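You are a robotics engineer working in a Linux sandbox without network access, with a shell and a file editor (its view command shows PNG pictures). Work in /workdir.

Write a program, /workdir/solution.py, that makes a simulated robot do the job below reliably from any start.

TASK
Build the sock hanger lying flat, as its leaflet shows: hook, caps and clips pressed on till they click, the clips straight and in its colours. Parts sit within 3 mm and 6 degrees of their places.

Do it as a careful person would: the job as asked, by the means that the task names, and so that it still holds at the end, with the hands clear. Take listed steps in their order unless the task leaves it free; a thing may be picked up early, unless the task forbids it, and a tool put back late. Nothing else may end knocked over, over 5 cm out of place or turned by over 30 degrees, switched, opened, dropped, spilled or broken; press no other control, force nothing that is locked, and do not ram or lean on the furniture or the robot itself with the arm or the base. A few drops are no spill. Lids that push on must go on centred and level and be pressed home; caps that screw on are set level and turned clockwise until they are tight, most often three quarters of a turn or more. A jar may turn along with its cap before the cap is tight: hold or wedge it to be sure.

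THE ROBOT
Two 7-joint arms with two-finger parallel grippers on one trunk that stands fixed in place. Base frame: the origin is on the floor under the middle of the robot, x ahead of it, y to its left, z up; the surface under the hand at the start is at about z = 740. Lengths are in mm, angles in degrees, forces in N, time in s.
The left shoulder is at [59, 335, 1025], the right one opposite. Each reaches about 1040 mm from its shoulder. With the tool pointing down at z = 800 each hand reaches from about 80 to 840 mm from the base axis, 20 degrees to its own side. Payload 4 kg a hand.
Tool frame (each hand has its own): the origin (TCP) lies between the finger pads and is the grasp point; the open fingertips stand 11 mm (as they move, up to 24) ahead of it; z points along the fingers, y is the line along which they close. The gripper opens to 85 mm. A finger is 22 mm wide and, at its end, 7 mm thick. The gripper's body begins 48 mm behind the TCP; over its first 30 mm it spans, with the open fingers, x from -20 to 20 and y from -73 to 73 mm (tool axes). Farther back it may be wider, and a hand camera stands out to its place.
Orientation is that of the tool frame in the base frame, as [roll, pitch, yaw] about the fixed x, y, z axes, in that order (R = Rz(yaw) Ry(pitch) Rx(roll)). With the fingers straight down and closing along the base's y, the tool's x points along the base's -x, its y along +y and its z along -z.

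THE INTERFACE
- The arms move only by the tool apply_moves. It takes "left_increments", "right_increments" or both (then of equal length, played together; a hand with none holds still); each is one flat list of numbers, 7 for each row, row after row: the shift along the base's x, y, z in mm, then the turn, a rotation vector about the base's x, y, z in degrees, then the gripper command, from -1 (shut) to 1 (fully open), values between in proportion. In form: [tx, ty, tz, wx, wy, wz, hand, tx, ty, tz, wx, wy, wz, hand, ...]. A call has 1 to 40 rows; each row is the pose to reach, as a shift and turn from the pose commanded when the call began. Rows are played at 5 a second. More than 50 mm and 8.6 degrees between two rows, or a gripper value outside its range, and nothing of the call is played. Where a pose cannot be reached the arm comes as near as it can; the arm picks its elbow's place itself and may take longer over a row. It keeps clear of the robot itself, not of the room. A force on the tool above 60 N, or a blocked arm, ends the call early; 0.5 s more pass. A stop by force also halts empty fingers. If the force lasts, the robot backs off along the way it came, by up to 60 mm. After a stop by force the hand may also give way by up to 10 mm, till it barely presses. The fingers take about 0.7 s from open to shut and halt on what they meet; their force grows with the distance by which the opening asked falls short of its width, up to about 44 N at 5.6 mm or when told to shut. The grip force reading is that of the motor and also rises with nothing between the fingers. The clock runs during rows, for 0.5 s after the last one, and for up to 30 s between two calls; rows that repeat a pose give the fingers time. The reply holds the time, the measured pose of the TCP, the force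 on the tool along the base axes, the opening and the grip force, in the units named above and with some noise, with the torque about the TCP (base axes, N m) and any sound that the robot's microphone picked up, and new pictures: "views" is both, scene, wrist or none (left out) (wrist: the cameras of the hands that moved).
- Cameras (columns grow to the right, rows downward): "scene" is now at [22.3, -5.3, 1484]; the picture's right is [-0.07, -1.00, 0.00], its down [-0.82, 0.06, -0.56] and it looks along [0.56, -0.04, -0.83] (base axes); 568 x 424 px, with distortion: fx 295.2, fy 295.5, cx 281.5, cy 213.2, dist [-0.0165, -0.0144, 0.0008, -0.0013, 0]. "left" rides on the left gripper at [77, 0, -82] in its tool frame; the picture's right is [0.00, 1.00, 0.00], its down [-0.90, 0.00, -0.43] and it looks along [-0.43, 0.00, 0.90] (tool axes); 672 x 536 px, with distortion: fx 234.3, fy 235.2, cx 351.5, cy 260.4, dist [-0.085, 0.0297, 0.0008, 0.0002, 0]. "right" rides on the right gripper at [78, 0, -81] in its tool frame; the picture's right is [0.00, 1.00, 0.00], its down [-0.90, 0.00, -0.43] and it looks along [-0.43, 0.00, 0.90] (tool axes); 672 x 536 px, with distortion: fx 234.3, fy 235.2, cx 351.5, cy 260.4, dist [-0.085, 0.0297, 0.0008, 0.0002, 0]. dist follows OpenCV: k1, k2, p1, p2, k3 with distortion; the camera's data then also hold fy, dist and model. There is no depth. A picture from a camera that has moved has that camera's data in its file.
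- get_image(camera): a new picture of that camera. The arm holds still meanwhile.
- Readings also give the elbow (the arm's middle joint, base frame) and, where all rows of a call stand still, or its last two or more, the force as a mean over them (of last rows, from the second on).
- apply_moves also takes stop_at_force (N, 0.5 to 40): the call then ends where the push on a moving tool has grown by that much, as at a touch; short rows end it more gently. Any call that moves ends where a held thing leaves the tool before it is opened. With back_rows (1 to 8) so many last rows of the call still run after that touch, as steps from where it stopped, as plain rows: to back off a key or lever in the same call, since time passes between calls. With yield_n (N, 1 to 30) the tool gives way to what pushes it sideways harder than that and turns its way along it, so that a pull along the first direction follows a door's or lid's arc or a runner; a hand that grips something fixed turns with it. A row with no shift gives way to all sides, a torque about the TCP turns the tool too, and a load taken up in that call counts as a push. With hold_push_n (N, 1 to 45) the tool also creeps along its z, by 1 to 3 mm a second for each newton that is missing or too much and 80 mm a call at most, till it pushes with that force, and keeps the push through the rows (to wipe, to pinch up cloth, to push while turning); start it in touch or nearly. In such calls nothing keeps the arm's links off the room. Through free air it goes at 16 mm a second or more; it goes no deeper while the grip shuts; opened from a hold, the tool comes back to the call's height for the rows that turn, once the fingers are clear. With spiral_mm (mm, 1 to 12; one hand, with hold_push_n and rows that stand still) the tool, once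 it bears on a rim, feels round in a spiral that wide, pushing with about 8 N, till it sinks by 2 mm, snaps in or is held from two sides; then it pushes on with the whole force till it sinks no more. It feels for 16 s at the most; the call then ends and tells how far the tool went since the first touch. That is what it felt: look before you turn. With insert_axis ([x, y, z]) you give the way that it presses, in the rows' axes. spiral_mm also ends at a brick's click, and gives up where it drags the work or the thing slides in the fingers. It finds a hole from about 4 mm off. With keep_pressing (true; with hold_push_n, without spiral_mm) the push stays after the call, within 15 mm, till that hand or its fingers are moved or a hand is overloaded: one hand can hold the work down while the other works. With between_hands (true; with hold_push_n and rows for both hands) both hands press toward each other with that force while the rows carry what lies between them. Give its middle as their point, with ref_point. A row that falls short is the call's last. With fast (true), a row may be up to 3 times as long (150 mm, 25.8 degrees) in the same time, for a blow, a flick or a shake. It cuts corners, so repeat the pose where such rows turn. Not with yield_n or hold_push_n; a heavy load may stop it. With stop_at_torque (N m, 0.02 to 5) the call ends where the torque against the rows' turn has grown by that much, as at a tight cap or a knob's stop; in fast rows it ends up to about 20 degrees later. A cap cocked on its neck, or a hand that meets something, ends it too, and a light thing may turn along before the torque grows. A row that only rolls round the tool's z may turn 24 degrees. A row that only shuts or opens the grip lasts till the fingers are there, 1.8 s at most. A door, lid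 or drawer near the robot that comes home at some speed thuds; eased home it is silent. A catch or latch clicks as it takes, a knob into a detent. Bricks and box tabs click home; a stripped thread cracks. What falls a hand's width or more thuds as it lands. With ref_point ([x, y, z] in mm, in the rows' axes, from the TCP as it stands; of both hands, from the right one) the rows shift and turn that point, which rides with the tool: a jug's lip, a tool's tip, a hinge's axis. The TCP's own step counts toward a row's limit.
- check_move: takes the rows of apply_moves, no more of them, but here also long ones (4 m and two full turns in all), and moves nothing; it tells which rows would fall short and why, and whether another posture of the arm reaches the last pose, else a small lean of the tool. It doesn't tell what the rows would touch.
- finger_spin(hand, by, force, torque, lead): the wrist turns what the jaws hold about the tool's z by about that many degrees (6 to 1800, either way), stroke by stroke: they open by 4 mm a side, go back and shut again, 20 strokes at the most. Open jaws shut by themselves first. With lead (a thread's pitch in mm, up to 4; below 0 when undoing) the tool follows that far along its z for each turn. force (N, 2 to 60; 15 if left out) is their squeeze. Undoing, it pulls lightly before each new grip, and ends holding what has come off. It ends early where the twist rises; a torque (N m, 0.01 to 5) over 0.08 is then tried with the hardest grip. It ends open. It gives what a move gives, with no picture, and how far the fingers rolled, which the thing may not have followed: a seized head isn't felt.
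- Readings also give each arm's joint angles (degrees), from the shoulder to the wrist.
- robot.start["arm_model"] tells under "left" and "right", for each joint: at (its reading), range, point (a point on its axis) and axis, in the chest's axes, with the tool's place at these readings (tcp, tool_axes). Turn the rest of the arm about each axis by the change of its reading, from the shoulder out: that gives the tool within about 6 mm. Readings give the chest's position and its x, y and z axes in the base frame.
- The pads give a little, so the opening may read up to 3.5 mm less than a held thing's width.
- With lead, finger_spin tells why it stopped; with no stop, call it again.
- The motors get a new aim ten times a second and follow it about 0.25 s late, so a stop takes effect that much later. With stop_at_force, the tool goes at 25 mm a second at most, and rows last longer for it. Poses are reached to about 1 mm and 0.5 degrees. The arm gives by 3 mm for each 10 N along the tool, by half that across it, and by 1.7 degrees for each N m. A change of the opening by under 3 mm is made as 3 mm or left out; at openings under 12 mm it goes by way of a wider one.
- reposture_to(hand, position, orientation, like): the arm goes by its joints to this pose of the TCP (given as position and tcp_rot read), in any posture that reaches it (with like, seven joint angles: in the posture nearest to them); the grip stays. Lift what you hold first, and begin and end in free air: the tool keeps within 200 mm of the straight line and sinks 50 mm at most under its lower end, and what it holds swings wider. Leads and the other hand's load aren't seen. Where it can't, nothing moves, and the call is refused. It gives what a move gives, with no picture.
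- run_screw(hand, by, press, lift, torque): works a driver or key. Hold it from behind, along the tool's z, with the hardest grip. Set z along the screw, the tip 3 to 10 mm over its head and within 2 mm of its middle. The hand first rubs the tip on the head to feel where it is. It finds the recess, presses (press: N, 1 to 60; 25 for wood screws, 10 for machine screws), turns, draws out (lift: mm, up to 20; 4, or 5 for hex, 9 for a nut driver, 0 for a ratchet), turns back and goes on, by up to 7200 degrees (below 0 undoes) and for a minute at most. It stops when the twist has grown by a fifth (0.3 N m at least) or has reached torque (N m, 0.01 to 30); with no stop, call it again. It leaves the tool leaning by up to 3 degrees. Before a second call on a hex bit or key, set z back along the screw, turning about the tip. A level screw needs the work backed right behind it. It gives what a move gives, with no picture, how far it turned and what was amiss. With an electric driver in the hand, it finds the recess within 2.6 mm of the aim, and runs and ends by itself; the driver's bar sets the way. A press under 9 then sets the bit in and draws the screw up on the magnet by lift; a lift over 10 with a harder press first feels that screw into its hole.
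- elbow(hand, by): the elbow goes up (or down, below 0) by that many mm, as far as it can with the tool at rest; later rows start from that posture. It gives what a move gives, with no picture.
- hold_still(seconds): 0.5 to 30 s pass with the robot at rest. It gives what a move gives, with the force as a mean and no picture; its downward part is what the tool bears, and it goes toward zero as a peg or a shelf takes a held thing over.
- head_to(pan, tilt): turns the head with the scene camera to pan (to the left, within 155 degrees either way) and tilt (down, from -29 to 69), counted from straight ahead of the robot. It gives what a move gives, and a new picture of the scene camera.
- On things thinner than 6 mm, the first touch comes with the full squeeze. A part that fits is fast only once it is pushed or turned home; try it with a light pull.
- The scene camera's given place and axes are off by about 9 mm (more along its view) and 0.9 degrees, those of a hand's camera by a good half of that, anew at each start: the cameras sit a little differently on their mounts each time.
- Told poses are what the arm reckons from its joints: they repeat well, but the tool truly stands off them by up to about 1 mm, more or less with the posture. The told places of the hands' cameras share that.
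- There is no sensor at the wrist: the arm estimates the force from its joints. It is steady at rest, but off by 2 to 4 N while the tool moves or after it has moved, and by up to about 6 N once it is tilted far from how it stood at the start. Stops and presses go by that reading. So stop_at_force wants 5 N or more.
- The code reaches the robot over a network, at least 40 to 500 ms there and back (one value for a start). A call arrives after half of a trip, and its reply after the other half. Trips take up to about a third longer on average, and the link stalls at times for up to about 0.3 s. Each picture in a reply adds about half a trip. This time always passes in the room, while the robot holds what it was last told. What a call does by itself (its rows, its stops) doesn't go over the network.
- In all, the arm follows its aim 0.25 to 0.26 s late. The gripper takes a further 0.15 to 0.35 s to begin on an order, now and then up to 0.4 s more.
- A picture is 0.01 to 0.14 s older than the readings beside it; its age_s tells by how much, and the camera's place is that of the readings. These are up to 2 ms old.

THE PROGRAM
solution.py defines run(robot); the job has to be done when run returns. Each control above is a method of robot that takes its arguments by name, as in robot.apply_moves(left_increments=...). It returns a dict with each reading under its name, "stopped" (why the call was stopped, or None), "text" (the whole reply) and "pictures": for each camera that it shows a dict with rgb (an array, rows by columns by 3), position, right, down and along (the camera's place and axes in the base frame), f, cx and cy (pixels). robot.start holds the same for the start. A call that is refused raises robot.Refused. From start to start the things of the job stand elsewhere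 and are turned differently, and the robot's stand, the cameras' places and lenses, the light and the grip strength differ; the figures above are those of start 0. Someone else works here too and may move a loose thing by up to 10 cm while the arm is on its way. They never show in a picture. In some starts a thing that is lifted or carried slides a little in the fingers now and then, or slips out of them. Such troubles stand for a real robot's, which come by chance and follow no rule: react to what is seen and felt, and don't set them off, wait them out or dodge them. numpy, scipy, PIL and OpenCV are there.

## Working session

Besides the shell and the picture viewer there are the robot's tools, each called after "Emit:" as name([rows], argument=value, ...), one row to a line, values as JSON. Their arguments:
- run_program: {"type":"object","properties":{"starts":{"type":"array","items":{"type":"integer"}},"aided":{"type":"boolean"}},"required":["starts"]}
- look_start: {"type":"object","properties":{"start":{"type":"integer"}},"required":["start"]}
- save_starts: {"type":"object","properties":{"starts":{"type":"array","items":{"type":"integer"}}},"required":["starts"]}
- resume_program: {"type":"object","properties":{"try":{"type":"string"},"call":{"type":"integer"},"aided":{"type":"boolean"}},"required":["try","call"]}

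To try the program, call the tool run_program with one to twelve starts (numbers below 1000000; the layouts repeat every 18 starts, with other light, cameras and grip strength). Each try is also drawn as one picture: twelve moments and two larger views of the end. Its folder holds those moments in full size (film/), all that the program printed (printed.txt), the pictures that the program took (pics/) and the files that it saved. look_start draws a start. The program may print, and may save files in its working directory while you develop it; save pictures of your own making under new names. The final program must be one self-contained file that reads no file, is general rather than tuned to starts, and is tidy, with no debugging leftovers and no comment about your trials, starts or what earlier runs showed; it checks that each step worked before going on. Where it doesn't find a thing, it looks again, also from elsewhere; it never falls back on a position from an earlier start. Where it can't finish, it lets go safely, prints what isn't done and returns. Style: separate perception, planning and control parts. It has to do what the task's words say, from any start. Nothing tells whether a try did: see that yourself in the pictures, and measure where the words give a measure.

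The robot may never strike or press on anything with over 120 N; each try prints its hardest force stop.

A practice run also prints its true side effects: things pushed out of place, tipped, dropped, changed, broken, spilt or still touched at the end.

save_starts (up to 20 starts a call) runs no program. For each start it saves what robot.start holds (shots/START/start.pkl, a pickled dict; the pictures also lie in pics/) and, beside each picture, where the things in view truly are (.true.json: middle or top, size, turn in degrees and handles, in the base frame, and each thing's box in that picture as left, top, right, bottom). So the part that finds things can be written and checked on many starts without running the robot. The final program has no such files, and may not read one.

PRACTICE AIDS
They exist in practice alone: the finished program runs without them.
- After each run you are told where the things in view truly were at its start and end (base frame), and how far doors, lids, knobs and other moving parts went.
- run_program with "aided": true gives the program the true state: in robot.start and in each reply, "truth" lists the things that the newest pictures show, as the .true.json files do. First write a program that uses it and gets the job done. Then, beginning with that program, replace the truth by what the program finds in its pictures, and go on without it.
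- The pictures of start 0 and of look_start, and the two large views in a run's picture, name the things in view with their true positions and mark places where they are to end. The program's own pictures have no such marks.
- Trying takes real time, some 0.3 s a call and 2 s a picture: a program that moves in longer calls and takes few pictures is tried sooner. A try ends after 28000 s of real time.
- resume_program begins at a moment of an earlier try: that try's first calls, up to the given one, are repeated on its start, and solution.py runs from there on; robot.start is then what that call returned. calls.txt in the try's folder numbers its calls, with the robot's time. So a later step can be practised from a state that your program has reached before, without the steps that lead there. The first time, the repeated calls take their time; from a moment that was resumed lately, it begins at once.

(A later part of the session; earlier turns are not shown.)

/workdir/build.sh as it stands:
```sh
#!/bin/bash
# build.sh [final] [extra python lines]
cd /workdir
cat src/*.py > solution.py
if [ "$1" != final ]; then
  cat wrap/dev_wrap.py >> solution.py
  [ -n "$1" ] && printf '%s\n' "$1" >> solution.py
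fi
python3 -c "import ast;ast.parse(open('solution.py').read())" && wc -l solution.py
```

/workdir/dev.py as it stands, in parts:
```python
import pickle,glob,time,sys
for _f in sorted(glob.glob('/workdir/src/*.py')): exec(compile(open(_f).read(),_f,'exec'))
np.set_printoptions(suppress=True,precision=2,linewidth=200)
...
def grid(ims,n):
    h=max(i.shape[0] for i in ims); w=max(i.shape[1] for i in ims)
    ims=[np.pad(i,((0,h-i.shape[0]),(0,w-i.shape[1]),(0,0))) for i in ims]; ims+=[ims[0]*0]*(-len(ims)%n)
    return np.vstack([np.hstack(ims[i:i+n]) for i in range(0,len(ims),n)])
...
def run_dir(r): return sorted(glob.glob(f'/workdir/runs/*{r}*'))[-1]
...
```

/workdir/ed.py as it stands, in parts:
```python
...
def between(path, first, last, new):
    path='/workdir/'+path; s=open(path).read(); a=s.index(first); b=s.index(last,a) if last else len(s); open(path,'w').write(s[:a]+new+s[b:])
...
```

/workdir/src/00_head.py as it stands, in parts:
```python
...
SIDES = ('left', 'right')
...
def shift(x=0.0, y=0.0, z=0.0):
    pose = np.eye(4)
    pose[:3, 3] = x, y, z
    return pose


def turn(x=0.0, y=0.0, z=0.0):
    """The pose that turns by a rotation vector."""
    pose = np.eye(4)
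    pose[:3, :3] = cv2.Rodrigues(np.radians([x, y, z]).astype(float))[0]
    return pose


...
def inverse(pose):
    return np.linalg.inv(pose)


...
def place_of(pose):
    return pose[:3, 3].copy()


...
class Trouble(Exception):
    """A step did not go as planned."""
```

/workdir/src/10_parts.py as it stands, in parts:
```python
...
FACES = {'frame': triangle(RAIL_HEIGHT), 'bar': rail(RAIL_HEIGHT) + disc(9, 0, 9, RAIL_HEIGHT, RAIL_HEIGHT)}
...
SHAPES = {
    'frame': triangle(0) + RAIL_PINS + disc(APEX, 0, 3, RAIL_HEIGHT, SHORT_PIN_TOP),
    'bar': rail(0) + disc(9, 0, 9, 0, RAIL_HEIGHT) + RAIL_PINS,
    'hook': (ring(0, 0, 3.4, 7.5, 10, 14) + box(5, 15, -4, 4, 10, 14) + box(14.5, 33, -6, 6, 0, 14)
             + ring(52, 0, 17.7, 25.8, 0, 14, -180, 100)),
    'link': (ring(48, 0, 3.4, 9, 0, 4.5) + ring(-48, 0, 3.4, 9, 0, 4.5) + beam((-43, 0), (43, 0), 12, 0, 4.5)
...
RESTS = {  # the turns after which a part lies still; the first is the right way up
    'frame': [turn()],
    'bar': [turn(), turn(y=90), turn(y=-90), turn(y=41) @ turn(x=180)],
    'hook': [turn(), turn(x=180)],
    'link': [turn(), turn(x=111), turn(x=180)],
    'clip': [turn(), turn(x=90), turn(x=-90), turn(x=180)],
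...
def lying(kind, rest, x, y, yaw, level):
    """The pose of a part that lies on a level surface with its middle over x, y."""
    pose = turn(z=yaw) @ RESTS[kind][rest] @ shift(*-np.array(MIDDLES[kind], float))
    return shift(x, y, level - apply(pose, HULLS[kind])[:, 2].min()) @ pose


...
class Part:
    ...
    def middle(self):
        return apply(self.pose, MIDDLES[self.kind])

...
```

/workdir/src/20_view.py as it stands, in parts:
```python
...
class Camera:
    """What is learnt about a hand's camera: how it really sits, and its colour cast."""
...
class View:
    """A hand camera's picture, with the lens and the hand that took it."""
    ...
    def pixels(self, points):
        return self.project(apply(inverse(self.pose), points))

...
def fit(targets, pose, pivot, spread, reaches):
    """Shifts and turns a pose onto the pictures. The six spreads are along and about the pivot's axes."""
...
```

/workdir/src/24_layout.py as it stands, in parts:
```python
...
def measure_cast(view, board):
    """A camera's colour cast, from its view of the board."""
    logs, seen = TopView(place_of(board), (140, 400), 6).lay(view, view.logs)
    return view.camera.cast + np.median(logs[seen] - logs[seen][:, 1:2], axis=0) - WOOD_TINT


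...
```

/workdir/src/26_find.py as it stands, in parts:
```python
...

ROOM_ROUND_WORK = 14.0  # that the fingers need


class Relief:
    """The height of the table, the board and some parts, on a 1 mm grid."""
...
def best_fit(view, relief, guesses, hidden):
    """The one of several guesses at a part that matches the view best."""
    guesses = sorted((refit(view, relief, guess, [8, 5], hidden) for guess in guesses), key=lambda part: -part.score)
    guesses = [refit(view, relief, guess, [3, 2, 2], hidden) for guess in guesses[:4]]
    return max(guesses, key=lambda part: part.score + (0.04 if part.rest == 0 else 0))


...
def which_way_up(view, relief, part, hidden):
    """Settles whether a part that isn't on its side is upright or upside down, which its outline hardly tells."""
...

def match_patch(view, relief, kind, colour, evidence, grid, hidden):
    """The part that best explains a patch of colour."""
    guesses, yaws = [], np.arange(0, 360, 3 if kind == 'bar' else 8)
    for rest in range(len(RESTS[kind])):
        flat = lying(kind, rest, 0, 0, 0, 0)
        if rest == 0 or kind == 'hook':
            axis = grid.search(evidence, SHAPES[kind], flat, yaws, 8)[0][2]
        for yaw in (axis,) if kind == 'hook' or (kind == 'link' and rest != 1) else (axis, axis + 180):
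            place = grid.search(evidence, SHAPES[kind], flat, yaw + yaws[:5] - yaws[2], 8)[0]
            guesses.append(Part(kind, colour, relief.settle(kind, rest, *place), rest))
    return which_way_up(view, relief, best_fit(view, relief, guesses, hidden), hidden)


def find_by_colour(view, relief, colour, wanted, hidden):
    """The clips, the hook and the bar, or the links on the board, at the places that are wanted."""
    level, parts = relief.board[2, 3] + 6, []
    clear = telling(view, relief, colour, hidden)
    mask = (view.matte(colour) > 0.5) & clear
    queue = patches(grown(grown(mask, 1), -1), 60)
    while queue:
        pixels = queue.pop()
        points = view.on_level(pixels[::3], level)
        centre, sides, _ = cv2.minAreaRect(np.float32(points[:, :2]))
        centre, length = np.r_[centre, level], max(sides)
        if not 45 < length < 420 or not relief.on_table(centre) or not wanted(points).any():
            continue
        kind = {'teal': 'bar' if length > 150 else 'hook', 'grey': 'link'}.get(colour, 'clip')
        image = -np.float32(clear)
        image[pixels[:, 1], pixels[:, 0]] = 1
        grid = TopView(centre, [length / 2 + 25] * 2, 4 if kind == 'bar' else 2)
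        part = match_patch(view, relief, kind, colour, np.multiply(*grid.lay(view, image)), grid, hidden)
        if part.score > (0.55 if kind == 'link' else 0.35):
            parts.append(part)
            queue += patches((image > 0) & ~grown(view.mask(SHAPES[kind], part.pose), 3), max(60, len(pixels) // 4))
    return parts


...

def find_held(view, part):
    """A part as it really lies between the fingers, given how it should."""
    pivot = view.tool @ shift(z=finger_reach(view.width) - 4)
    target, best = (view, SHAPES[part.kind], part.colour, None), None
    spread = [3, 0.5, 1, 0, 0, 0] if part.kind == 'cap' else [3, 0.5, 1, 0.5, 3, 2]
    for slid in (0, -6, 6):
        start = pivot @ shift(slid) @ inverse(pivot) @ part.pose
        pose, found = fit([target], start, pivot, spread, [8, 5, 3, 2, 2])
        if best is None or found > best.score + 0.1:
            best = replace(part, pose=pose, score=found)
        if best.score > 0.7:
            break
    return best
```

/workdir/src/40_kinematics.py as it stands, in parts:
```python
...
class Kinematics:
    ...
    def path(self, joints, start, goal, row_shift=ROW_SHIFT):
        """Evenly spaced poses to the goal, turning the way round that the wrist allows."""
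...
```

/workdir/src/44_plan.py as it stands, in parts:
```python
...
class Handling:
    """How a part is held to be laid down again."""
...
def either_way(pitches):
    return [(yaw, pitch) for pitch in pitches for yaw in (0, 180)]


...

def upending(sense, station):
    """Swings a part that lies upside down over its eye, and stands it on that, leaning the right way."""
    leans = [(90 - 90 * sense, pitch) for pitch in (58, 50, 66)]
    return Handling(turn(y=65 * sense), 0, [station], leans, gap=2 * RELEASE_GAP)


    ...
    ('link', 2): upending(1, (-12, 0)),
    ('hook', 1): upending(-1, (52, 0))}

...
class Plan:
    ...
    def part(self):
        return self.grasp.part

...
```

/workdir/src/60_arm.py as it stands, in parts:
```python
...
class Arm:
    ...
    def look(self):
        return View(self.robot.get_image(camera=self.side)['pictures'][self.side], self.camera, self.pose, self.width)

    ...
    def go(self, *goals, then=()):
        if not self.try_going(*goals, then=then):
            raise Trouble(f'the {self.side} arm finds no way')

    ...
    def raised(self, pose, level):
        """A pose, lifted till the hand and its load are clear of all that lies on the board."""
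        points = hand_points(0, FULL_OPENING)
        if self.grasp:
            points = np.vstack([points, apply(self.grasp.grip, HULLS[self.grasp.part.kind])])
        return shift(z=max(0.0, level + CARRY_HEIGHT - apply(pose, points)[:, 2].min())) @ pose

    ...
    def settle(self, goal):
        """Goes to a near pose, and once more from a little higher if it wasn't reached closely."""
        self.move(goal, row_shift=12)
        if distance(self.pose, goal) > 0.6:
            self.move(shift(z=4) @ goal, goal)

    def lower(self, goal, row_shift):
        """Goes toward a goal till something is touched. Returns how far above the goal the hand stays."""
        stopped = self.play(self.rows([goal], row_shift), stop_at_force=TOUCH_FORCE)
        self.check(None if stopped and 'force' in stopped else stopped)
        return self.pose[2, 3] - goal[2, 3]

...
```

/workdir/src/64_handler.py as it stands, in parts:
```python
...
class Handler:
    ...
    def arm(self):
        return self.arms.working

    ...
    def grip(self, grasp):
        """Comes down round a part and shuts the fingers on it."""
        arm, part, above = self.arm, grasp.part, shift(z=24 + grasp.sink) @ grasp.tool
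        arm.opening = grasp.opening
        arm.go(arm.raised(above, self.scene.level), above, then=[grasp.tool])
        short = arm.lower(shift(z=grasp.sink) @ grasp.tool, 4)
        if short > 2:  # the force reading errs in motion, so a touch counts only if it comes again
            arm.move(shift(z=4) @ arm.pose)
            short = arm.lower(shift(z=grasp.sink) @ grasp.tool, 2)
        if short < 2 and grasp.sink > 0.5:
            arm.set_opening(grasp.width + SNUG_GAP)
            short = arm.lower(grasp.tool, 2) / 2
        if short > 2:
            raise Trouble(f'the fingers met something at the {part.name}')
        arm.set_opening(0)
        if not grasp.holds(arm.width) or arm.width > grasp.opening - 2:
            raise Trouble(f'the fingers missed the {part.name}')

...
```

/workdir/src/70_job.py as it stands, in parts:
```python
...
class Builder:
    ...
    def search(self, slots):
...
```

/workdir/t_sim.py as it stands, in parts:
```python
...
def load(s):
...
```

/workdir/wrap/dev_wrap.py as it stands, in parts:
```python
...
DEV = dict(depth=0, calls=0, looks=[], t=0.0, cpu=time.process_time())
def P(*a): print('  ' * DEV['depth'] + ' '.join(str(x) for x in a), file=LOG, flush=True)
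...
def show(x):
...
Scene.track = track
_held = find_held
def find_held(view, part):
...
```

```bash
cd /workdir && python3 - <<'E'
import sys; sys.path.insert(0,'/workdir'); from ed import *
sub(KIT,"""    'hook': [turn(), turn(x=180)],""","""    'hook': [turn(), turn(x=180), turn(x=90) @ turn(z=20.5), turn(x=-90) @ turn(z=-20.5)],""")
between(FIND,"def match_patch(","def find_by_colour(",'''def straight_places(kind, evidence, grid):
    """For each rest, the x, y and yaw at which a straight part fills a patch best, either way round."""
    yaws = np.arange(0, 360, 3 if kind == 'bar' else 8)
    axis = grid.search(evidence, SHAPES[kind], lying(kind, 0, 0, 0, 0, 0), yaws, 8)[0][2]
    for rest in range(len(RESTS[kind])):
        flat = lying(kind, rest, 0, 0, 0, 0)
        for yaw in (axis,) if kind == 'link' and rest != 1 else (axis, axis + 180):
            yield rest, grid.search(evidence, SHAPES[kind], flat, yaw + yaws[:5] - yaws[2], 8)[0]


def hook_places(view, evidence, grid):
    """For each rest, the x, y and yaw at which the hook fills a patch best. On its edge it seems to lean away."""
    sight, slant = grid.points.mean((0, 1)) - place_of(view.pose), np.eye(4)
    slant[:2, 2] = -sight[:2] / sight[2]
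    for rest in range(len(RESTS['hook'])):
        poses = {yaw: slant @ lying('hook', rest, 0, 0, yaw, -PATCH_HEIGHT) for yaw in range(0, 360, 8)}
        found = {yaw: grid.search(evidence, SHAPES['hook'], pose, [0], 8) for yaw, pose in poses.items()}
        best = max(found, key=lambda yaw: found[yaw][1])
        yield rest, (*found[best][0][:2], best)


def match_patch(view, relief, kind, colour, evidence, grid, hidden):
    """The part that best explains a patch of colour."""
    places = hook_places(view, evidence, grid) if kind == 'hook' else straight_places(kind, evidence, grid)
    guesses = [Part(kind, colour, relief.settle(kind, rest, *place), rest) for rest, place in places]
    return which_way_up(view, relief, best_fit(view, relief, guesses, hidden), hidden)


''')
sub(FIND,"level, parts = relief.board[2, 3] + 6, []","level, parts = relief.board[2, 3] + PATCH_HEIGHT, []")
sub(FIND,"ROOM_ROUND_WORK = 14.0  # that the fingers need\n","ROOM_ROUND_WORK = 14.0  # that the fingers need\nPATCH_HEIGHT = 6.0  # above the board, at which a patch of colour is first taken to lie\n")
sub(P,'''def upending(sense, station):''','''def toppling(rest):
    """Takes the hook by its top as it stands on its edge, and leans it so far that it falls the right way up."""
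    attitude = turn(x=-45 * np.sign(RESTS['hook'][rest][2, 1])) @ RESTS['hook'][rest]
    return Handling(attitude, 0, [(54, 0), (60, 0), (48, 0)], either_way((0, 14, -14, 28)), 37.0, gap=6.0)


def upending(sense, station):''')
sub(P,"""    ('hook', 1): upending(-1, (52, 0))}""","""    ('hook', 1): upending(-1, (52, 0)),
    ('hook', 2): toppling(2),
    ('hook', 3): toppling(3)}""")
E
cat t_find.py; cat > t_tmp.py <<'E'
from dev import *
d=run_dir('062_start97')
fs=sorted((f for f in glob.glob(d+'/pics/*.png') if not f.split('/')[-1].startswith('000')),key=lambda f:int(f.split('/')[-1].split('_')[0]))
calls=[l.split()[0] for l in open(d+'/calls.txt') if 'get_image' in l]
relief=Relief(shift(600,35,749),40); ims=[]; cams={s:Camera() for s in SIDES}
for f,c in list(zip(fs,calls))[:140]:
    p=json.load(open(f[:-4]+'.json')); p['rgb']=np.array(Image.open(f).convert('RGB')); cam=cams[f[:-4].split('_')[-1]]
    v=View(p,cam,np.eye(4),85)
    M=shift(77,0,-82); M[:3,:3]=Rotation.from_matrix(np.array([[0,1,0],[-.9,0,-.43],[-.43,0,.9]]).T).as_matrix(); v.tool=v.told@inverse(M)
    if not cam.cast.any(): cam.cast=measure_cast(v,relief.board)
    X=np.array([770,-85,755.]); u=v.pixels(X)
    dist=np.linalg.norm(X-np.array(p['position']))
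    if 60<u[0]<610 and 60<u[1]<480 and dist<380:
        t=time.time(); ps=find_by_colour(v,relief,'teal',lambda q:np.linalg.norm((q-X)[...,:2],axis=-1)<60,np.zeros(v.rgb.shape[:2],bool))
        print(c,[(q.kind,q.rest,q.middle.round(),round(q.yaw),round(q.score,2)) for q in ps],round(time.time()-t,2))
E
python3 t_tmp.py
```

```text
from dev import *
def match(p,things):
    c=apply(p.pose,(HULLS[p.kind].min(0)+HULLS[p.kind].max(0))/2)
    ts=[t for t in things if t['name'].split()[-1]==p.kind and t['name'].split()[0]==p.colour]
    if not ts: return None,None
    t=min(ts,key=lambda t:np.linalg.norm(t['centre']-c)); return t,c-t['centre']
if __name__=='__main__':
  tag=sys.argv[1]; R=[]; bad=[]
  for s in eval(sys.argv[2]):
    D,ws=views_of(s); B=LAY[s][0]; rel=Relief(B,LAY[s][1])
    for v in ws:
        if v.tag!=tag: continue
        t0=time.time(); ps=[]
        cam=place_of(v.pose)
        for col in CLIP_COLOURS+('teal',):
            ps+=find_coloured(v,rel,col,lambda P:np.linalg.norm((P-cam)[:,:2],axis=1)<.7*(cam[2]-749),np.zeros(v.rgb.shape[:2],bool))
        for p in ps:
            t,e=match(p,D['things'])
            tilt=np.degrees(np.arccos(np.clip(p.pose[2,2],-1,1))); inside=(v.clear[v.mask(SHAPES[p.kind],p.pose)]).mean()
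            px=v.pixels(apply(p.pose,HULLS[p.kind])); whole=inside>.97 and (px>3).all() and (px<[668,532]).all()
            if t is None or np.linalg.norm(e)>25: 
                if whole and p.score<.6: bad.append(label(crop(v,p.middle,70,2,overlay(v,SHAPES[p.kind],p.pose,z=2)),f'{s} ? {p.kind} r{p.rest} {p.score:.2f}'))
                continue
            dy=wrap(heading(p.pose)-t['yaw']-90) if t['tilt']<45 else 0
            if not whole: continue
            R.append((p.kind,*e,dy,tilt-t['tilt'],p.score))
            if np.abs(e).max()>3.5 or abs(dy)>3 or abs(tilt-t['tilt'])>15 or p.score<.55:
                bad.append(label(label(crop(v,p.middle,70,2,overlay(v,SHAPES[p.kind],p.pose,z=2)),f"{s} r{p.rest} {p.score:.2f} t{t['tilt']}/{tilt:.0f}"),f'{e.round(1)} {dy:.0f}',30))
    print(s,len(ps),'%.1fs'%(time.time()-t0),end='; ',flush=True)
  for k in ('clip','hook','bar'):
    a=np.array([r[1:] for r in R if r[0]==k]); print('\n',k,len(a),'median',np.median(a,0),'p90',np.percentile(abs(a),90,0),'score p5',np.percentile(a[:,-1],5))
  print(len(bad))
  if bad: save('ov.png',grid(bad[:42],7))
17 [('hook', 0, array([758., -92., 756.]), -102, np.float32(0.85))] 0.38
19 [('hook', 0, array([759., -95., 756.]), -101, np.float32(0.81))] 0.39
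23 [('hook', 0, array([759., -94., 756.]), -102, np.float32(0.82))] 0.36
28 [('hook', 0, array([746., -94., 756.]), -100, np.float32(0.69))] 0.32
32 [('hook', 0, array([750., -95., 756.]), -102, np.float32(0.78))] 0.35
40 [('hook', 0, array([746., -88., 756.]), -100, np.float32(0.73))] 0.33
42 [('hook', 0, array([749., -87., 756.]), -100, np.float32(0.71))] 0.36
44 [('hook', 0, array([753., -91., 756.]), -102, np.float32(0.65))] 0.35
46 [('hook', 0, array([746., -87., 756.]), -100, np.float32(0.74))] 0.35
49 [('hook', 0, array([755., -96., 756.]), -101, np.float32(0.76))] 0.39
74 [('hook', 0, array([755., -97., 756.]), -101, np.float32(0.66))] 0.38
82 [('hook', 3, array([766., -77., 770.]), 158, np.float32(0.72))] 0.36
84 [('hook', 3, array([774., -82., 770.]), 158, np.float32(0.81))] 0.36
89 [('hook', 3, array([781., -87., 768.]), 164, np.float32(0.44))] 0.35
91 [('hook', 3, array([777., -84., 770.]), 158, np.float32(0.86))] 0.37
93 [('hook', 3, array([777., -82., 770.]), 158, np.float32(0.92))] 0.36
97 [('hook', 3, array([782., -88., 768.]), 163, np.float32(0.45))] 0.38
99 [] 0.03
123 [] 0.02
135 [('hook', 2, array([779., -90., 770.]), 155, np.float32(0.59))] 0.35
139 [('hook', 3, array([777., -84., 770.]), 158, np.float32(0.9))] 0.36
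154 [('hook', 3, array([760., -82., 770.]), 161, np.float32(0.66))] 0.37
156 [('hook', 3, array([768., -83., 770.]), 159, np.float32(0.68))] 0.36
159 [('hook', 3, array([778., -81., 770.]), 158, np.float32(0.93))] 0.37
163 [('hook', 3, array([782., -88., 768.]), 164, np.float32(0.46))] 0.37
165 [('hook', 3, array([777., -84., 770.]), 159, np.float32(0.87))] 0.37
167 [('hook', 3, array([777., -81., 770.]), 158, np.float32(0.93))] 0.37
171 [('hook', 3, array([782., -89., 768.]), 163, np.float32(0.44))] 0.4
173 [] 0.03
192 [('hook', 3, array([776., -90., 770.]), 160, np.float32(0.6))] 0.36
201 [('hook', 3, array([766., -77., 770.]), 157, np.float32(0.73))] 0.34
208 [('hook', 2, array([780., -90., 769.]), 155, np.float32(0.61))] 0.35
210 [('hook', 3, array([778., -84., 770.]), 158, np.float32(0.89))] 0.36
225 [('hook', 3, array([759., -82., 770.]), 162, np.float32(0.67))] 0.36
227 [('hook', 3, array([768., -83., 770.]), 159, np.float32(0.67))] 0.36
232 [('hook', 3, array([778., -81., 770.]), 158, np.float32(0.92))] 0.35
236 [('hook', 3, array([782., -88., 768.]), 164, np.float32(0.44))] 0.33
238 [('hook', 3, array([777., -84., 770.]), 159, np.float32(0.87))] 0.35
240 [('hook', 3, array([777., -81., 770.]), 158, np.float32(0.92))] 0.35
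244 [('hook', 3, array([782., -88., 768.]), 163, np.float32(0.45))] 0.38
246 [] 0.03
265 [('hook', 3, array([775., -90., 770.]), 159, np.float32(0.59))] 0.37
274 [('hook', 3, array([766., -77., 770.]), 158, np.float32(0.74))] 0.36
281 [('hook', 2, array([780., -90., 769.]), 154, np.float32(0.62))] 0.37
283 [('hook', 3, array([777., -84., 770.]), 158, np.float32(0.89))] 0.36
298 [('hook', 3, array([760., -83., 770.]), 161, np.float32(0.66))] 0.37
300 [('hook', 3, array([768., -83., 770.]), 158, np.float32(0.66))] 0.36
305 [('hook', 3, array([778., -81., 770.]), 158, np.float32(0.92))] 0.36
309 [('hook', 3, array([782., -88., 768.]), 164, np.float32(0.46))] 0.34
311 [('hook', 3, array([777., -84., 770.]), 159, np.float32(0.86))] 0.36
313 [('hook', 3, array([777., -81., 770.]), 158, np.float32(0.93))] 0.36
317 [('hook', 3, array([782., -89., 768.]), 163, np.float32(0.44))] 0.38
319 [] 0.02
338 [('hook', 3, array([775., -90., 770.]), 160, np.float32(0.59))] 0.35
```

```bash
cd /workdir && python3 - <<'E'
import sys; sys.path.insert(0,'/workdir'); from ed import *
sub(FIND,'''def find_held(view, part):''','''def is_still_there(view, part):
    """Whether a view from close by shows a part about where it was last seen."""
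    target = view, FACES['frame'] if part.kind == 'frame' else SHAPES[part.kind], part.colour, None
    pose, found = fit([target], part.pose, shift(*part.middle), [2, 2, 0, 0, 0, 2], [8, 5, 3])
    return found > 0.3 and np.linalg.norm(replace(part, pose=pose).middle - part.middle) < 6


def find_held(view, part):''')
sub(H,'''        arm.go(arm.raised(above, self.scene.level), above, then=[grasp.tool])
        short = arm.lower(shift(z=grasp.sink) @ grasp.tool, 4)''','''        arm.go(arm.raised(above, self.scene.level), above, then=[grasp.tool])
        if not is_still_there(arm.look(), part):
            raise Trouble(f'the {part.name} has moved')
        short = arm.lower(shift(z=grasp.sink) @ grasp.tool, 4)''')
open('/workdir/tx/still.py','w').write('''
_still = is_still_there
def is_still_there(view, part):
    _still(view, part); return True
''')
sub(W,"_held = find_held","""_there = is_still_there
def is_still_there(view, part):
    r = _there(view, part); P('THERE', r, show(part), show(view)); DEV['looks'][-1]['there'] = (part.kind, part.colour, part.pose.copy(), part.rest); return r
_held = find_held""")
E
./build.sh "MOST_TROUBLES = 14; MOST_STEPS = 160
$(cat tx/still.py)"
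```

```text
2919 solution.py
```

Emit:
run_program(starts=[97,95,93,104])

```text
start 97: the program ran to its end; ended at 1169 s after 630 calls; force stops 0; side effects: none; picture: runs/068_start97/film.png
truly, at the start (base frame, mm): white hanger frame middle [665.0, 35.0, 760.0], turned -90.0 degrees; teal hanger bar middle [524.0, 2.0, 760.0], turned 91.0 degrees; grey hanger link middle [737.0, 262.0, 755.0], turned 166.0 degrees; grey hanger link middle [735.0, -201.0, 755.0], turned 69.0 degrees; teal hanger hook middle [758.0, -83.0, 756.0], turned 168.0 degrees; black press cap middle [807.0, 393.0, 746.0], turned 89.0 degrees; black press cap middle [743.0, 61.0, 755.0], turned -126.0 degrees; black press cap middle [699.0, -327.0, 755.0], turned 136.0 degrees; black press cap middle [832.0, -281.0, 746.0], turned 37.0 degrees; red hanger clip middle [469.0, 129.0, 756.0], turned 6.0 degrees; yellow hanger clip middle [471.0, -191.0, 756.0], turned -6.0 degrees; blue hanger clip middle [461.0, 461.0, 756.0], turned -130.0 degrees; blue hanger clip middle [580.0, -270.0, 756.0], turned -90.0 degrees; yellow hanger clip middle [481.0, -411.0, 755.0], turned 7.0 degrees; red hanger clip middle [597.0, 235.0, 756.0], turned -85.0 degrees; blue hanger clip middle [646.0, -181.0, 756.0], turned 172.0 degrees
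truly, at the end (base frame, mm): white hanger frame middle [674.0, 39.0, 760.0], turned -90.0 degrees; teal hanger bar middle [557.0, 39.0, 761.0], turned -90.0 degrees; grey hanger link middle [600.0, 189.0, 766.0], turned 90.0 degrees; grey hanger link middle [601.0, -111.0, 766.0], turned 90.0 degrees; teal hanger hook middle [731.0, 39.0, 756.0], turned -91.0 degrees; black press cap middle [552.0, 189.0, 770.0], turned 89.0 degrees; black press cap middle [648.0, 189.0, 770.0], turned -134.0 degrees; black press cap middle [648.0, -111.0, 770.0], turned 135.0 degrees; black press cap middle [553.0, -111.0, 770.0], turned -167.0 degrees; red hanger clip middle [518.0, 107.0, 756.0], turned -89.0 degrees; yellow hanger clip middle [614.0, -30.0, 756.0], turned -90.0 degrees; blue hanger clip middle [519.0, -77.0, 756.0], turned -90.0 degrees; blue hanger clip middle [614.0, 63.0, 756.0], turned -90.0 degrees; yellow hanger clip middle [519.0, 16.0, 756.0], turned -90.0 degrees; red hanger clip middle [614.0, 154.0, 756.0], turned -90.0 degrees; blue hanger clip middle [614.0, 16.0, 756.0], turned -90.0 degrees
Trouble: the fingers missed the grey link
Trouble: the black cap has slipped out of the fingers
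Trouble: the right arm was stopped: stopped in row 10 (right hand): the arm was blocked (upper arm on something outside); the commanded pose is now the measured one
The sock hanger is built.

start 95: the program ran to its end; ended at 985 s after 589 calls; force stops 0; side effects: none; picture: runs/068_start95/film.png
truly, at the start (base frame, mm): white hanger frame middle [715.0, -65.0, 760.0], turned -90.0 degrees; teal hanger bar middle [529.0, -65.0, 760.0], turned -90.0 degrees; grey hanger link middle [728.0, 356.0, 755.0], turned 84.0 degrees; grey hanger link middle [854.0, -494.0, 748.0], turned 1.0 degrees; teal hanger hook middle [765.0, -315.0, 756.0], turned -90.0 degrees; black press cap middle [817.0, 60.0, 755.0], turned -173.0 degrees; black press cap middle [857.0, 241.0, 746.0], turned 101.0 degrees; black press cap middle [858.0, -234.0, 746.0], turned 110.0 degrees; black press cap middle [730.0, -390.0, 755.0], turned -90.0 degrees; red hanger clip middle [618.0, 107.0, 756.0], turned -180.0 degrees; yellow hanger clip middle [642.0, -464.0, 756.0], turned -74.0 degrees; blue hanger clip middle [559.0, 304.0, 756.0], turned -9.0 degrees; blue hanger clip middle [663.0, -318.0, 756.0], turned -98.0 degrees; yellow hanger clip middle [531.0, -510.0, 756.0], turned -178.0 degrees; red hanger clip middle [694.0, 285.0, 756.0], turned -60.0 degrees; blue hanger clip middle [514.0, -323.0, 756.0], turned -48.0 degrees
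truly, at the end (base frame, mm): white hanger frame middle [724.0, -67.0, 760.0], turned -90.0 degrees; teal hanger bar middle [607.0, -66.0, 761.0], turned -90.0 degrees; grey hanger link middle [651.0, 83.0, 766.0], turned 90.0 degrees; grey hanger link middle [650.0, -217.0, 766.0], turned 89.0 degrees; teal hanger hook middle [782.0, -67.0, 756.0], turned -89.0 degrees; black press cap middle [699.0, 83.0, 770.0], turned -172.0 degrees; black press cap middle [603.0, 84.0, 770.0], turned 102.0 degrees; black press cap middle [698.0, -217.0, 770.0], turned 109.0 degrees; black press cap middle [602.0, -216.0, 770.0], turned -91.0 degrees; red hanger clip middle [569.0, -135.0, 756.0], turned -91.0 degrees; yellow hanger clip middle [569.0, -89.0, 756.0], turned -91.0 degrees; blue hanger clip middle [665.0, -44.0, 756.0], turned -90.0 degrees; blue hanger clip middle [569.0, -181.0, 756.0], turned -90.0 degrees; yellow hanger clip middle [569.0, -43.0, 756.0], turned -90.0 degrees; red hanger clip middle [665.0, 48.0, 756.0], turned -90.0 degrees; blue hanger clip middle [569.0, 49.0, 756.0], turned -91.0 degrees
Trouble: the yellow clip has slipped out of the fingers
The sock hanger is built.

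start 93: the program ran to its end; ended at 944 s after 611 calls; force stops 0; side effects: none; picture: runs/068_start93/film.png
truly, at the start (base frame, mm): white hanger frame middle [666.0, 85.0, 760.0], turned -90.0 degrees; teal hanger bar middle [488.0, 124.0, 760.0], turned -89.0 degrees; grey hanger link middle [763.0, 501.0, 755.0], turned 147.0 degrees; grey hanger link middle [850.0, -178.0, 746.0], turned -66.0 degrees; teal hanger hook middle [725.0, -259.0, 756.0], turned -23.0 degrees; black press cap middle [807.0, 179.0, 746.0], turned -172.0 degrees; black press cap middle [730.0, 288.0, 755.0], turned 8.0 degrees; black press cap middle [663.0, -229.0, 755.0], turned -169.0 degrees; black press cap middle [808.0, -357.0, 746.0], turned -81.0 degrees; red hanger clip middle [457.0, 415.0, 756.0], turned -1.0 degrees; yellow hanger clip middle [546.0, 152.0, 756.0], turned 158.0 degrees; blue hanger clip middle [636.0, 312.0, 756.0], turned 123.0 degrees; blue hanger clip middle [498.0, -137.0, 756.0], turned -77.0 degrees; yellow hanger clip middle [441.0, -331.0, 756.0], turned -133.0 degrees; red hanger clip middle [580.0, 460.0, 756.0], turned -90.0 degrees; blue hanger clip middle [493.0, -77.0, 756.0], turned 106.0 degrees
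truly, at the end (base frame, mm): white hanger frame middle [673.0, 86.0, 760.0], turned -90.0 degrees; teal hanger bar middle [556.0, 85.0, 761.0], turned -89.0 degrees; grey hanger link middle [599.0, 235.0, 766.0], turned 91.0 degrees; grey hanger link middle [601.0, -65.0, 766.0], turned -90.0 degrees; teal hanger hook middle [731.0, 86.0, 756.0], turned -90.0 degrees; black press cap middle [550.0, 235.0, 770.0], turned -168.0 degrees; black press cap middle [647.0, 236.0, 770.0], turned 9.0 degrees; black press cap middle [649.0, -64.0, 770.0], turned -168.0 degrees; black press cap middle [553.0, -65.0, 770.0], turned -15.0 degrees; red hanger clip middle [615.0, -29.0, 756.0], turned -90.0 degrees; yellow hanger clip middle [615.0, 17.0, 756.0], turned -90.0 degrees; blue hanger clip middle [517.0, 200.0, 756.0], turned -89.0 degrees; blue hanger clip middle [614.0, 62.0, 756.0], turned -90.0 degrees; yellow hanger clip middle [518.0, 62.0, 756.0], turned -89.0 degrees; red hanger clip middle [517.0, 154.0, 756.0], turned -89.0 degrees; blue hanger clip middle [614.0, 108.0, 756.0], turned -89.0 degrees
The sock hanger is built.

start 104: the program ran to its end; ended at 1147 s after 659 calls; force stops 0; side effects: none; picture: runs/068_start104/film.png
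truly, at the start (base frame, mm): white hanger frame middle [715.0, -13.0, 760.0], turned -89.0 degrees; teal hanger bar middle [471.0, 79.0, 757.0], turned 84.0 degrees; grey hanger link middle [770.0, 229.0, 755.0], turned 69.0 degrees; grey hanger link middle [781.0, -423.0, 755.0], turned 123.0 degrees; teal hanger hook middle [736.0, -238.0, 756.0], turned -116.0 degrees; black press cap middle [717.0, 420.0, 755.0], turned -44.0 degrees; black press cap middle [752.0, 372.0, 755.0], turned 122.0 degrees; black press cap middle [819.0, -334.0, 755.0], turned 95.0 degrees; black press cap middle [903.0, -295.0, 746.0], turned 21.0 degrees; red hanger clip middle [549.0, 228.0, 756.0], turned 179.0 degrees; yellow hanger clip middle [518.0, -206.0, 756.0], turned -31.0 degrees; blue hanger clip middle [648.0, 124.0, 756.0], turned -9.0 degrees; blue hanger clip middle [625.0, -209.0, 756.0], turned -50.0 degrees; yellow hanger clip middle [503.0, -460.0, 755.0], turned 35.0 degrees; red hanger clip middle [515.0, 379.0, 756.0], turned 140.0 degrees; blue hanger clip middle [602.0, -119.0, 756.0], turned -135.0 degrees
truly, at the end (base frame, mm): white hanger frame middle [727.0, -13.0, 760.0], turned -90.0 degrees; teal hanger bar middle [610.0, -15.0, 761.0], turned -90.0 degrees; grey hanger link middle [652.0, 136.0, 766.0], turned 91.0 degrees; grey hanger link middle [655.0, -164.0, 766.0], turned 91.0 degrees; teal hanger hook middle [785.0, -13.0, 756.0], turned -89.0 degrees; black press cap middle [607.0, -165.0, 770.0], turned 148.0 degrees; black press cap middle [605.0, 135.0, 770.0], turned 123.0 degrees; black press cap middle [703.0, -163.0, 770.0], turned 96.0 degrees; black press cap middle [700.0, 137.0, 770.0], turned 21.0 degrees; red hanger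 clip middle [667.0, 101.0, 756.0], turned -89.0 degrees; yellow hanger clip middle [667.0, 56.0, 756.0], turned -90.0 degrees; blue hanger clip middle [667.0, 9.0, 756.0], turned -89.0 degrees; blue hanger clip middle [668.0, -37.0, 756.0], turned -89.0 degrees; yellow hanger clip middle [572.0, 8.0, 756.0], turned -89.0 degrees; red hanger clip middle [571.0, 54.0, 756.0], turned -90.0 degrees; blue hanger clip middle [573.0, -130.0, 756.0], turned -90.0 degrees
Trouble: the fingers missed the teal bar
Trouble: the black cap has slipped out of the fingers
The sock hanger is built.
```

```bash
cd /workdir && grep -n "TROUBLE" runs/068_start97/log.txt; n=$(grep -n "TROUBLE the right arm" runs/068_start97/log.txt | cut -d: -f1); sed -n "$((n-25)),$((n+25))p" runs/068_start97/log.txt | cut -c1-220; grep -l "something outside" runs/*/printed.txt runs/*/log.txt; grep -h THERE runs/068_*/log.txt | awk '{print $2,$4}' | sort | uniq -c; grep "THERE False" runs/068_*/log.txt
```

```text
339:  !! TROUBLE the fingers missed the grey link
452:  !! TROUBLE the black cap has slipped out of the fingers
1114:  !! TROUBLE the right arm was stopped: stopped in row 10 (right hand): the arm was blocked (upper arm on something outside); the commanded pose is now the measured one
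  #562 1052s l 9 [509.3 61.3 799.6 y0.2 p11.9 r-0.1] F [-3. -1. -1.] w18.5   
  #563 picture 564_left
  held yellow clip r0 [535.2 61.3 770.8 h-0.2 t0.2] s0.71 moved [-0.04  0.16 -0.33] [-0.07 -0.1   0.  ]
  track bar 0.92 [550.3 38.2 749.1 h-0.1 t0.0] moved [-0.8 0.2 0.0 h-0.0 t0.0]
  #564 1054s l 2 [524.4 60.8 799.6 y0.2 p11.9 r-0.1] F [-1. -0. -2.] w18.5   
  > thread [524.4 61.0 789.0 y0.3 p11.9 r0.1] [524.4 61.0 778.0 y0.3 p11.9 r0.1] 3
    #565 1055s l 2 [524.1 61.4 788.9 y0.3 p11.9 r-0.1] F [-0.  0. -0.] w18.5   
    #566 1057s l 9 [524.4 61.2 778.8 y0.2 p12.0 r-0.1] F [-1. -2.  2.] w18.5 {'stop_at_force': 8}  
  < thread True (0.0s)
  #567 1059s l 3 [524.5 60.9 778.6 y0.2 p12.2 r0.2] F [-3.  0.  6.] w18.5 {'stop_at_force': 8}  
  > press [537.4   61.05 763.87]
    #568 1061s l 8 [523.9 60.8 777.4 y0.2 p12.5 r0.3] F [-4. -0. 35.] w18.5 {'hold_push_n': 32}  HEARD snap
    #569 1064s l 8 [524.1 60.7 777.6 y0.2 p12.2 r0.3] F [-3. -1.  4.] w18.5 {'hold_push_n': 2}  
  > fill <the bar's clip 3> yellow clip r0 [550.3 61.2 749.1 h-0.1 t0.0] s0.74 on<the bar's clip 3>
  #570 1065s l 1 [523.9 60.8 777.6 y0.2 p12.0 r0.4] F [-2. -1. -0.] w27.9   
  #571 1067s l 6 [523.9 60.8 815.0 y0.2 p12.1 r0.3] F [-2. -2.  0.] w27.9   
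  #572 1069s l 1 [523.9 60.9 814.7 y0.2 p12.0 r0.4] F [-2. -2.  0.] w85.3   
  #573 picture 574_left
  track bar 0.91 [551.0 38.0 749.1 h0.1 t0.0] moved [0.7 -0.2 0.0 h0.2 t0.0]
  seat the bar's clip 3 [-0.9 -0.2 0.0 h-0.1 t0.0]
> next_plan
< next_plan Plan(right G(yellow clip r0 [477.4 -377.7 753.9 h96.7 t10.3] s0.73 tool[480.1 -403.9 775.7 y96.7 p8.0 r-0.0] w18.7 o44.7) -> [530.9 -180.5 749.1 h-0.0 t0.0]) (0.3s)
#574 1073s l 12 [249.8 400.4 999.6 y-0.1 p0.4 r-0.2] F [-1. -1.  0.] w85.3   
> look_at yellow clip r0 [477.4 -377.7 753.9 h96.7 t10.3] s0.73 96.72
  #575 1076s r 15 [392.6 -420.4 900.5 y59.1 p6.9 r0.0] F [-0.  0.  0.] w84.8  STOP tside); the commanded pose is now the measured one 
  !! TROUBLE the right arm was stopped: stopped in row 10 (right hand): the arm was blocked (upper arm on something outside); the commanded pose is now the measured one
> recover 1
  #576 1077s r 2 [392.6 -420.3 900.4 y59.1 p6.9 r0.0] F [-0.  0.  0.] w84.8   
  > review
    #577 1080s r 10 [249.6 -400.0 999.2 y-0.1 p0.3 r0.2] F [ 0. -1.  1.] w84.8   
    #578 1084s l 13 [585.0 38.8 941.6 y0.0 p10.0 r0.1] F [-1.  0. -0.] w85.3   
    #579 picture 580_left
    track frame 0.94 [646.6 39.1 749.1 h0.0 t0.0] moved [0.2 -0.1 0.0 h-0.1 t0.0]
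    track bar 0.93 [551.6 38.0 749.1 h0.1 t0.0] moved [0.6 0.0 0.0 h0.0 t0.0]
    track frame 0.94 [646.6 39.2 749.1 h0.0 t0.0] moved [0.0 0.1 0.0 h0.0 t0.0]
    track bar 0.93 [551.6 38.0 749.1 h0.1 t0.0] moved [-0.0 -0.0 0.0 h-0.0 t0.0]
    observe view580 [606.33  39.23 749.15] 240 (0.0s)
  #580 1088s l 13 [249.7 400.2 999.3 y-0.1 p0.3 r-0.3] F [ 0.  0. -1.] w85.3   
  #581 1090s r 6 [393.3 -420.9 874.9 y-0.1 p12.0 r-0.1] F [ 1. -0. -0.] w84.8   
  #582 picture 583_right
  observe view583 [ 392.6  -420.4   749.15] 170 (0.3s)
> next_plan
< next_plan Plan(right G(yellow clip r0 [477.0 -376.6 753.9 h96.6 t10.3] s0.78 tool[479.7 -402.8 775.7 y96.6 p8.0 r-0.0] w18.7 o44.7) -> [530.9 -180.5 749.1 h-0.0 t0.0]) (0.3s)
> look_at yellow clip r0 [477.0 -376.6 753.9 h96.6 t10.3] s0.78 96.55
  #583 1095s r 14 [483.3 -429.4 836.3 y96.5 p11.9 r0.1] F [ 1. -0. -1.] w84.8   
  #584 picture 585_right
  observe view585 [ 481.79 -418.89  753.31] 110 (0.3s)
     fresh yellow clip r0 [477.2 -377.0 753.8 h96.8 t10.3] s0.79 moved [ 0.14 -0.44 -0.06]
> next_plan
< next_plan Plan(right G(yellow clip r0 [477.2 -377.0 753.8 h96.8 t10.3] s0.79 tool[480.0 -403.2 775.7 y96.8 p8.0 r-0.0] w18.7 o44.7) -> [530.9 -180.5 749.1 h-0.0 t0.0]) (0.2s)
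> pick G(yellow clip r0 [477.2 -377.0 753.8 h96.8 t10.3] s0.79 tool[480.0 -403.2 775.7 y96.8 p8.0 r-0.0] w18.7 o44.7)
runs/003_start0/printed.txt
runs/068_start97/printed.txt
runs/017_start1/log.txt
runs/068_start97/log.txt
      1 False link
      5 True bar
     25 True cap
     70 True clip
      5 True hook
     13 True link
runs/068_start97/log.txt:  THERE False grey link r0 [733.5 -200.0 749.1 h159.1 t0.0] s0.74 view173
```

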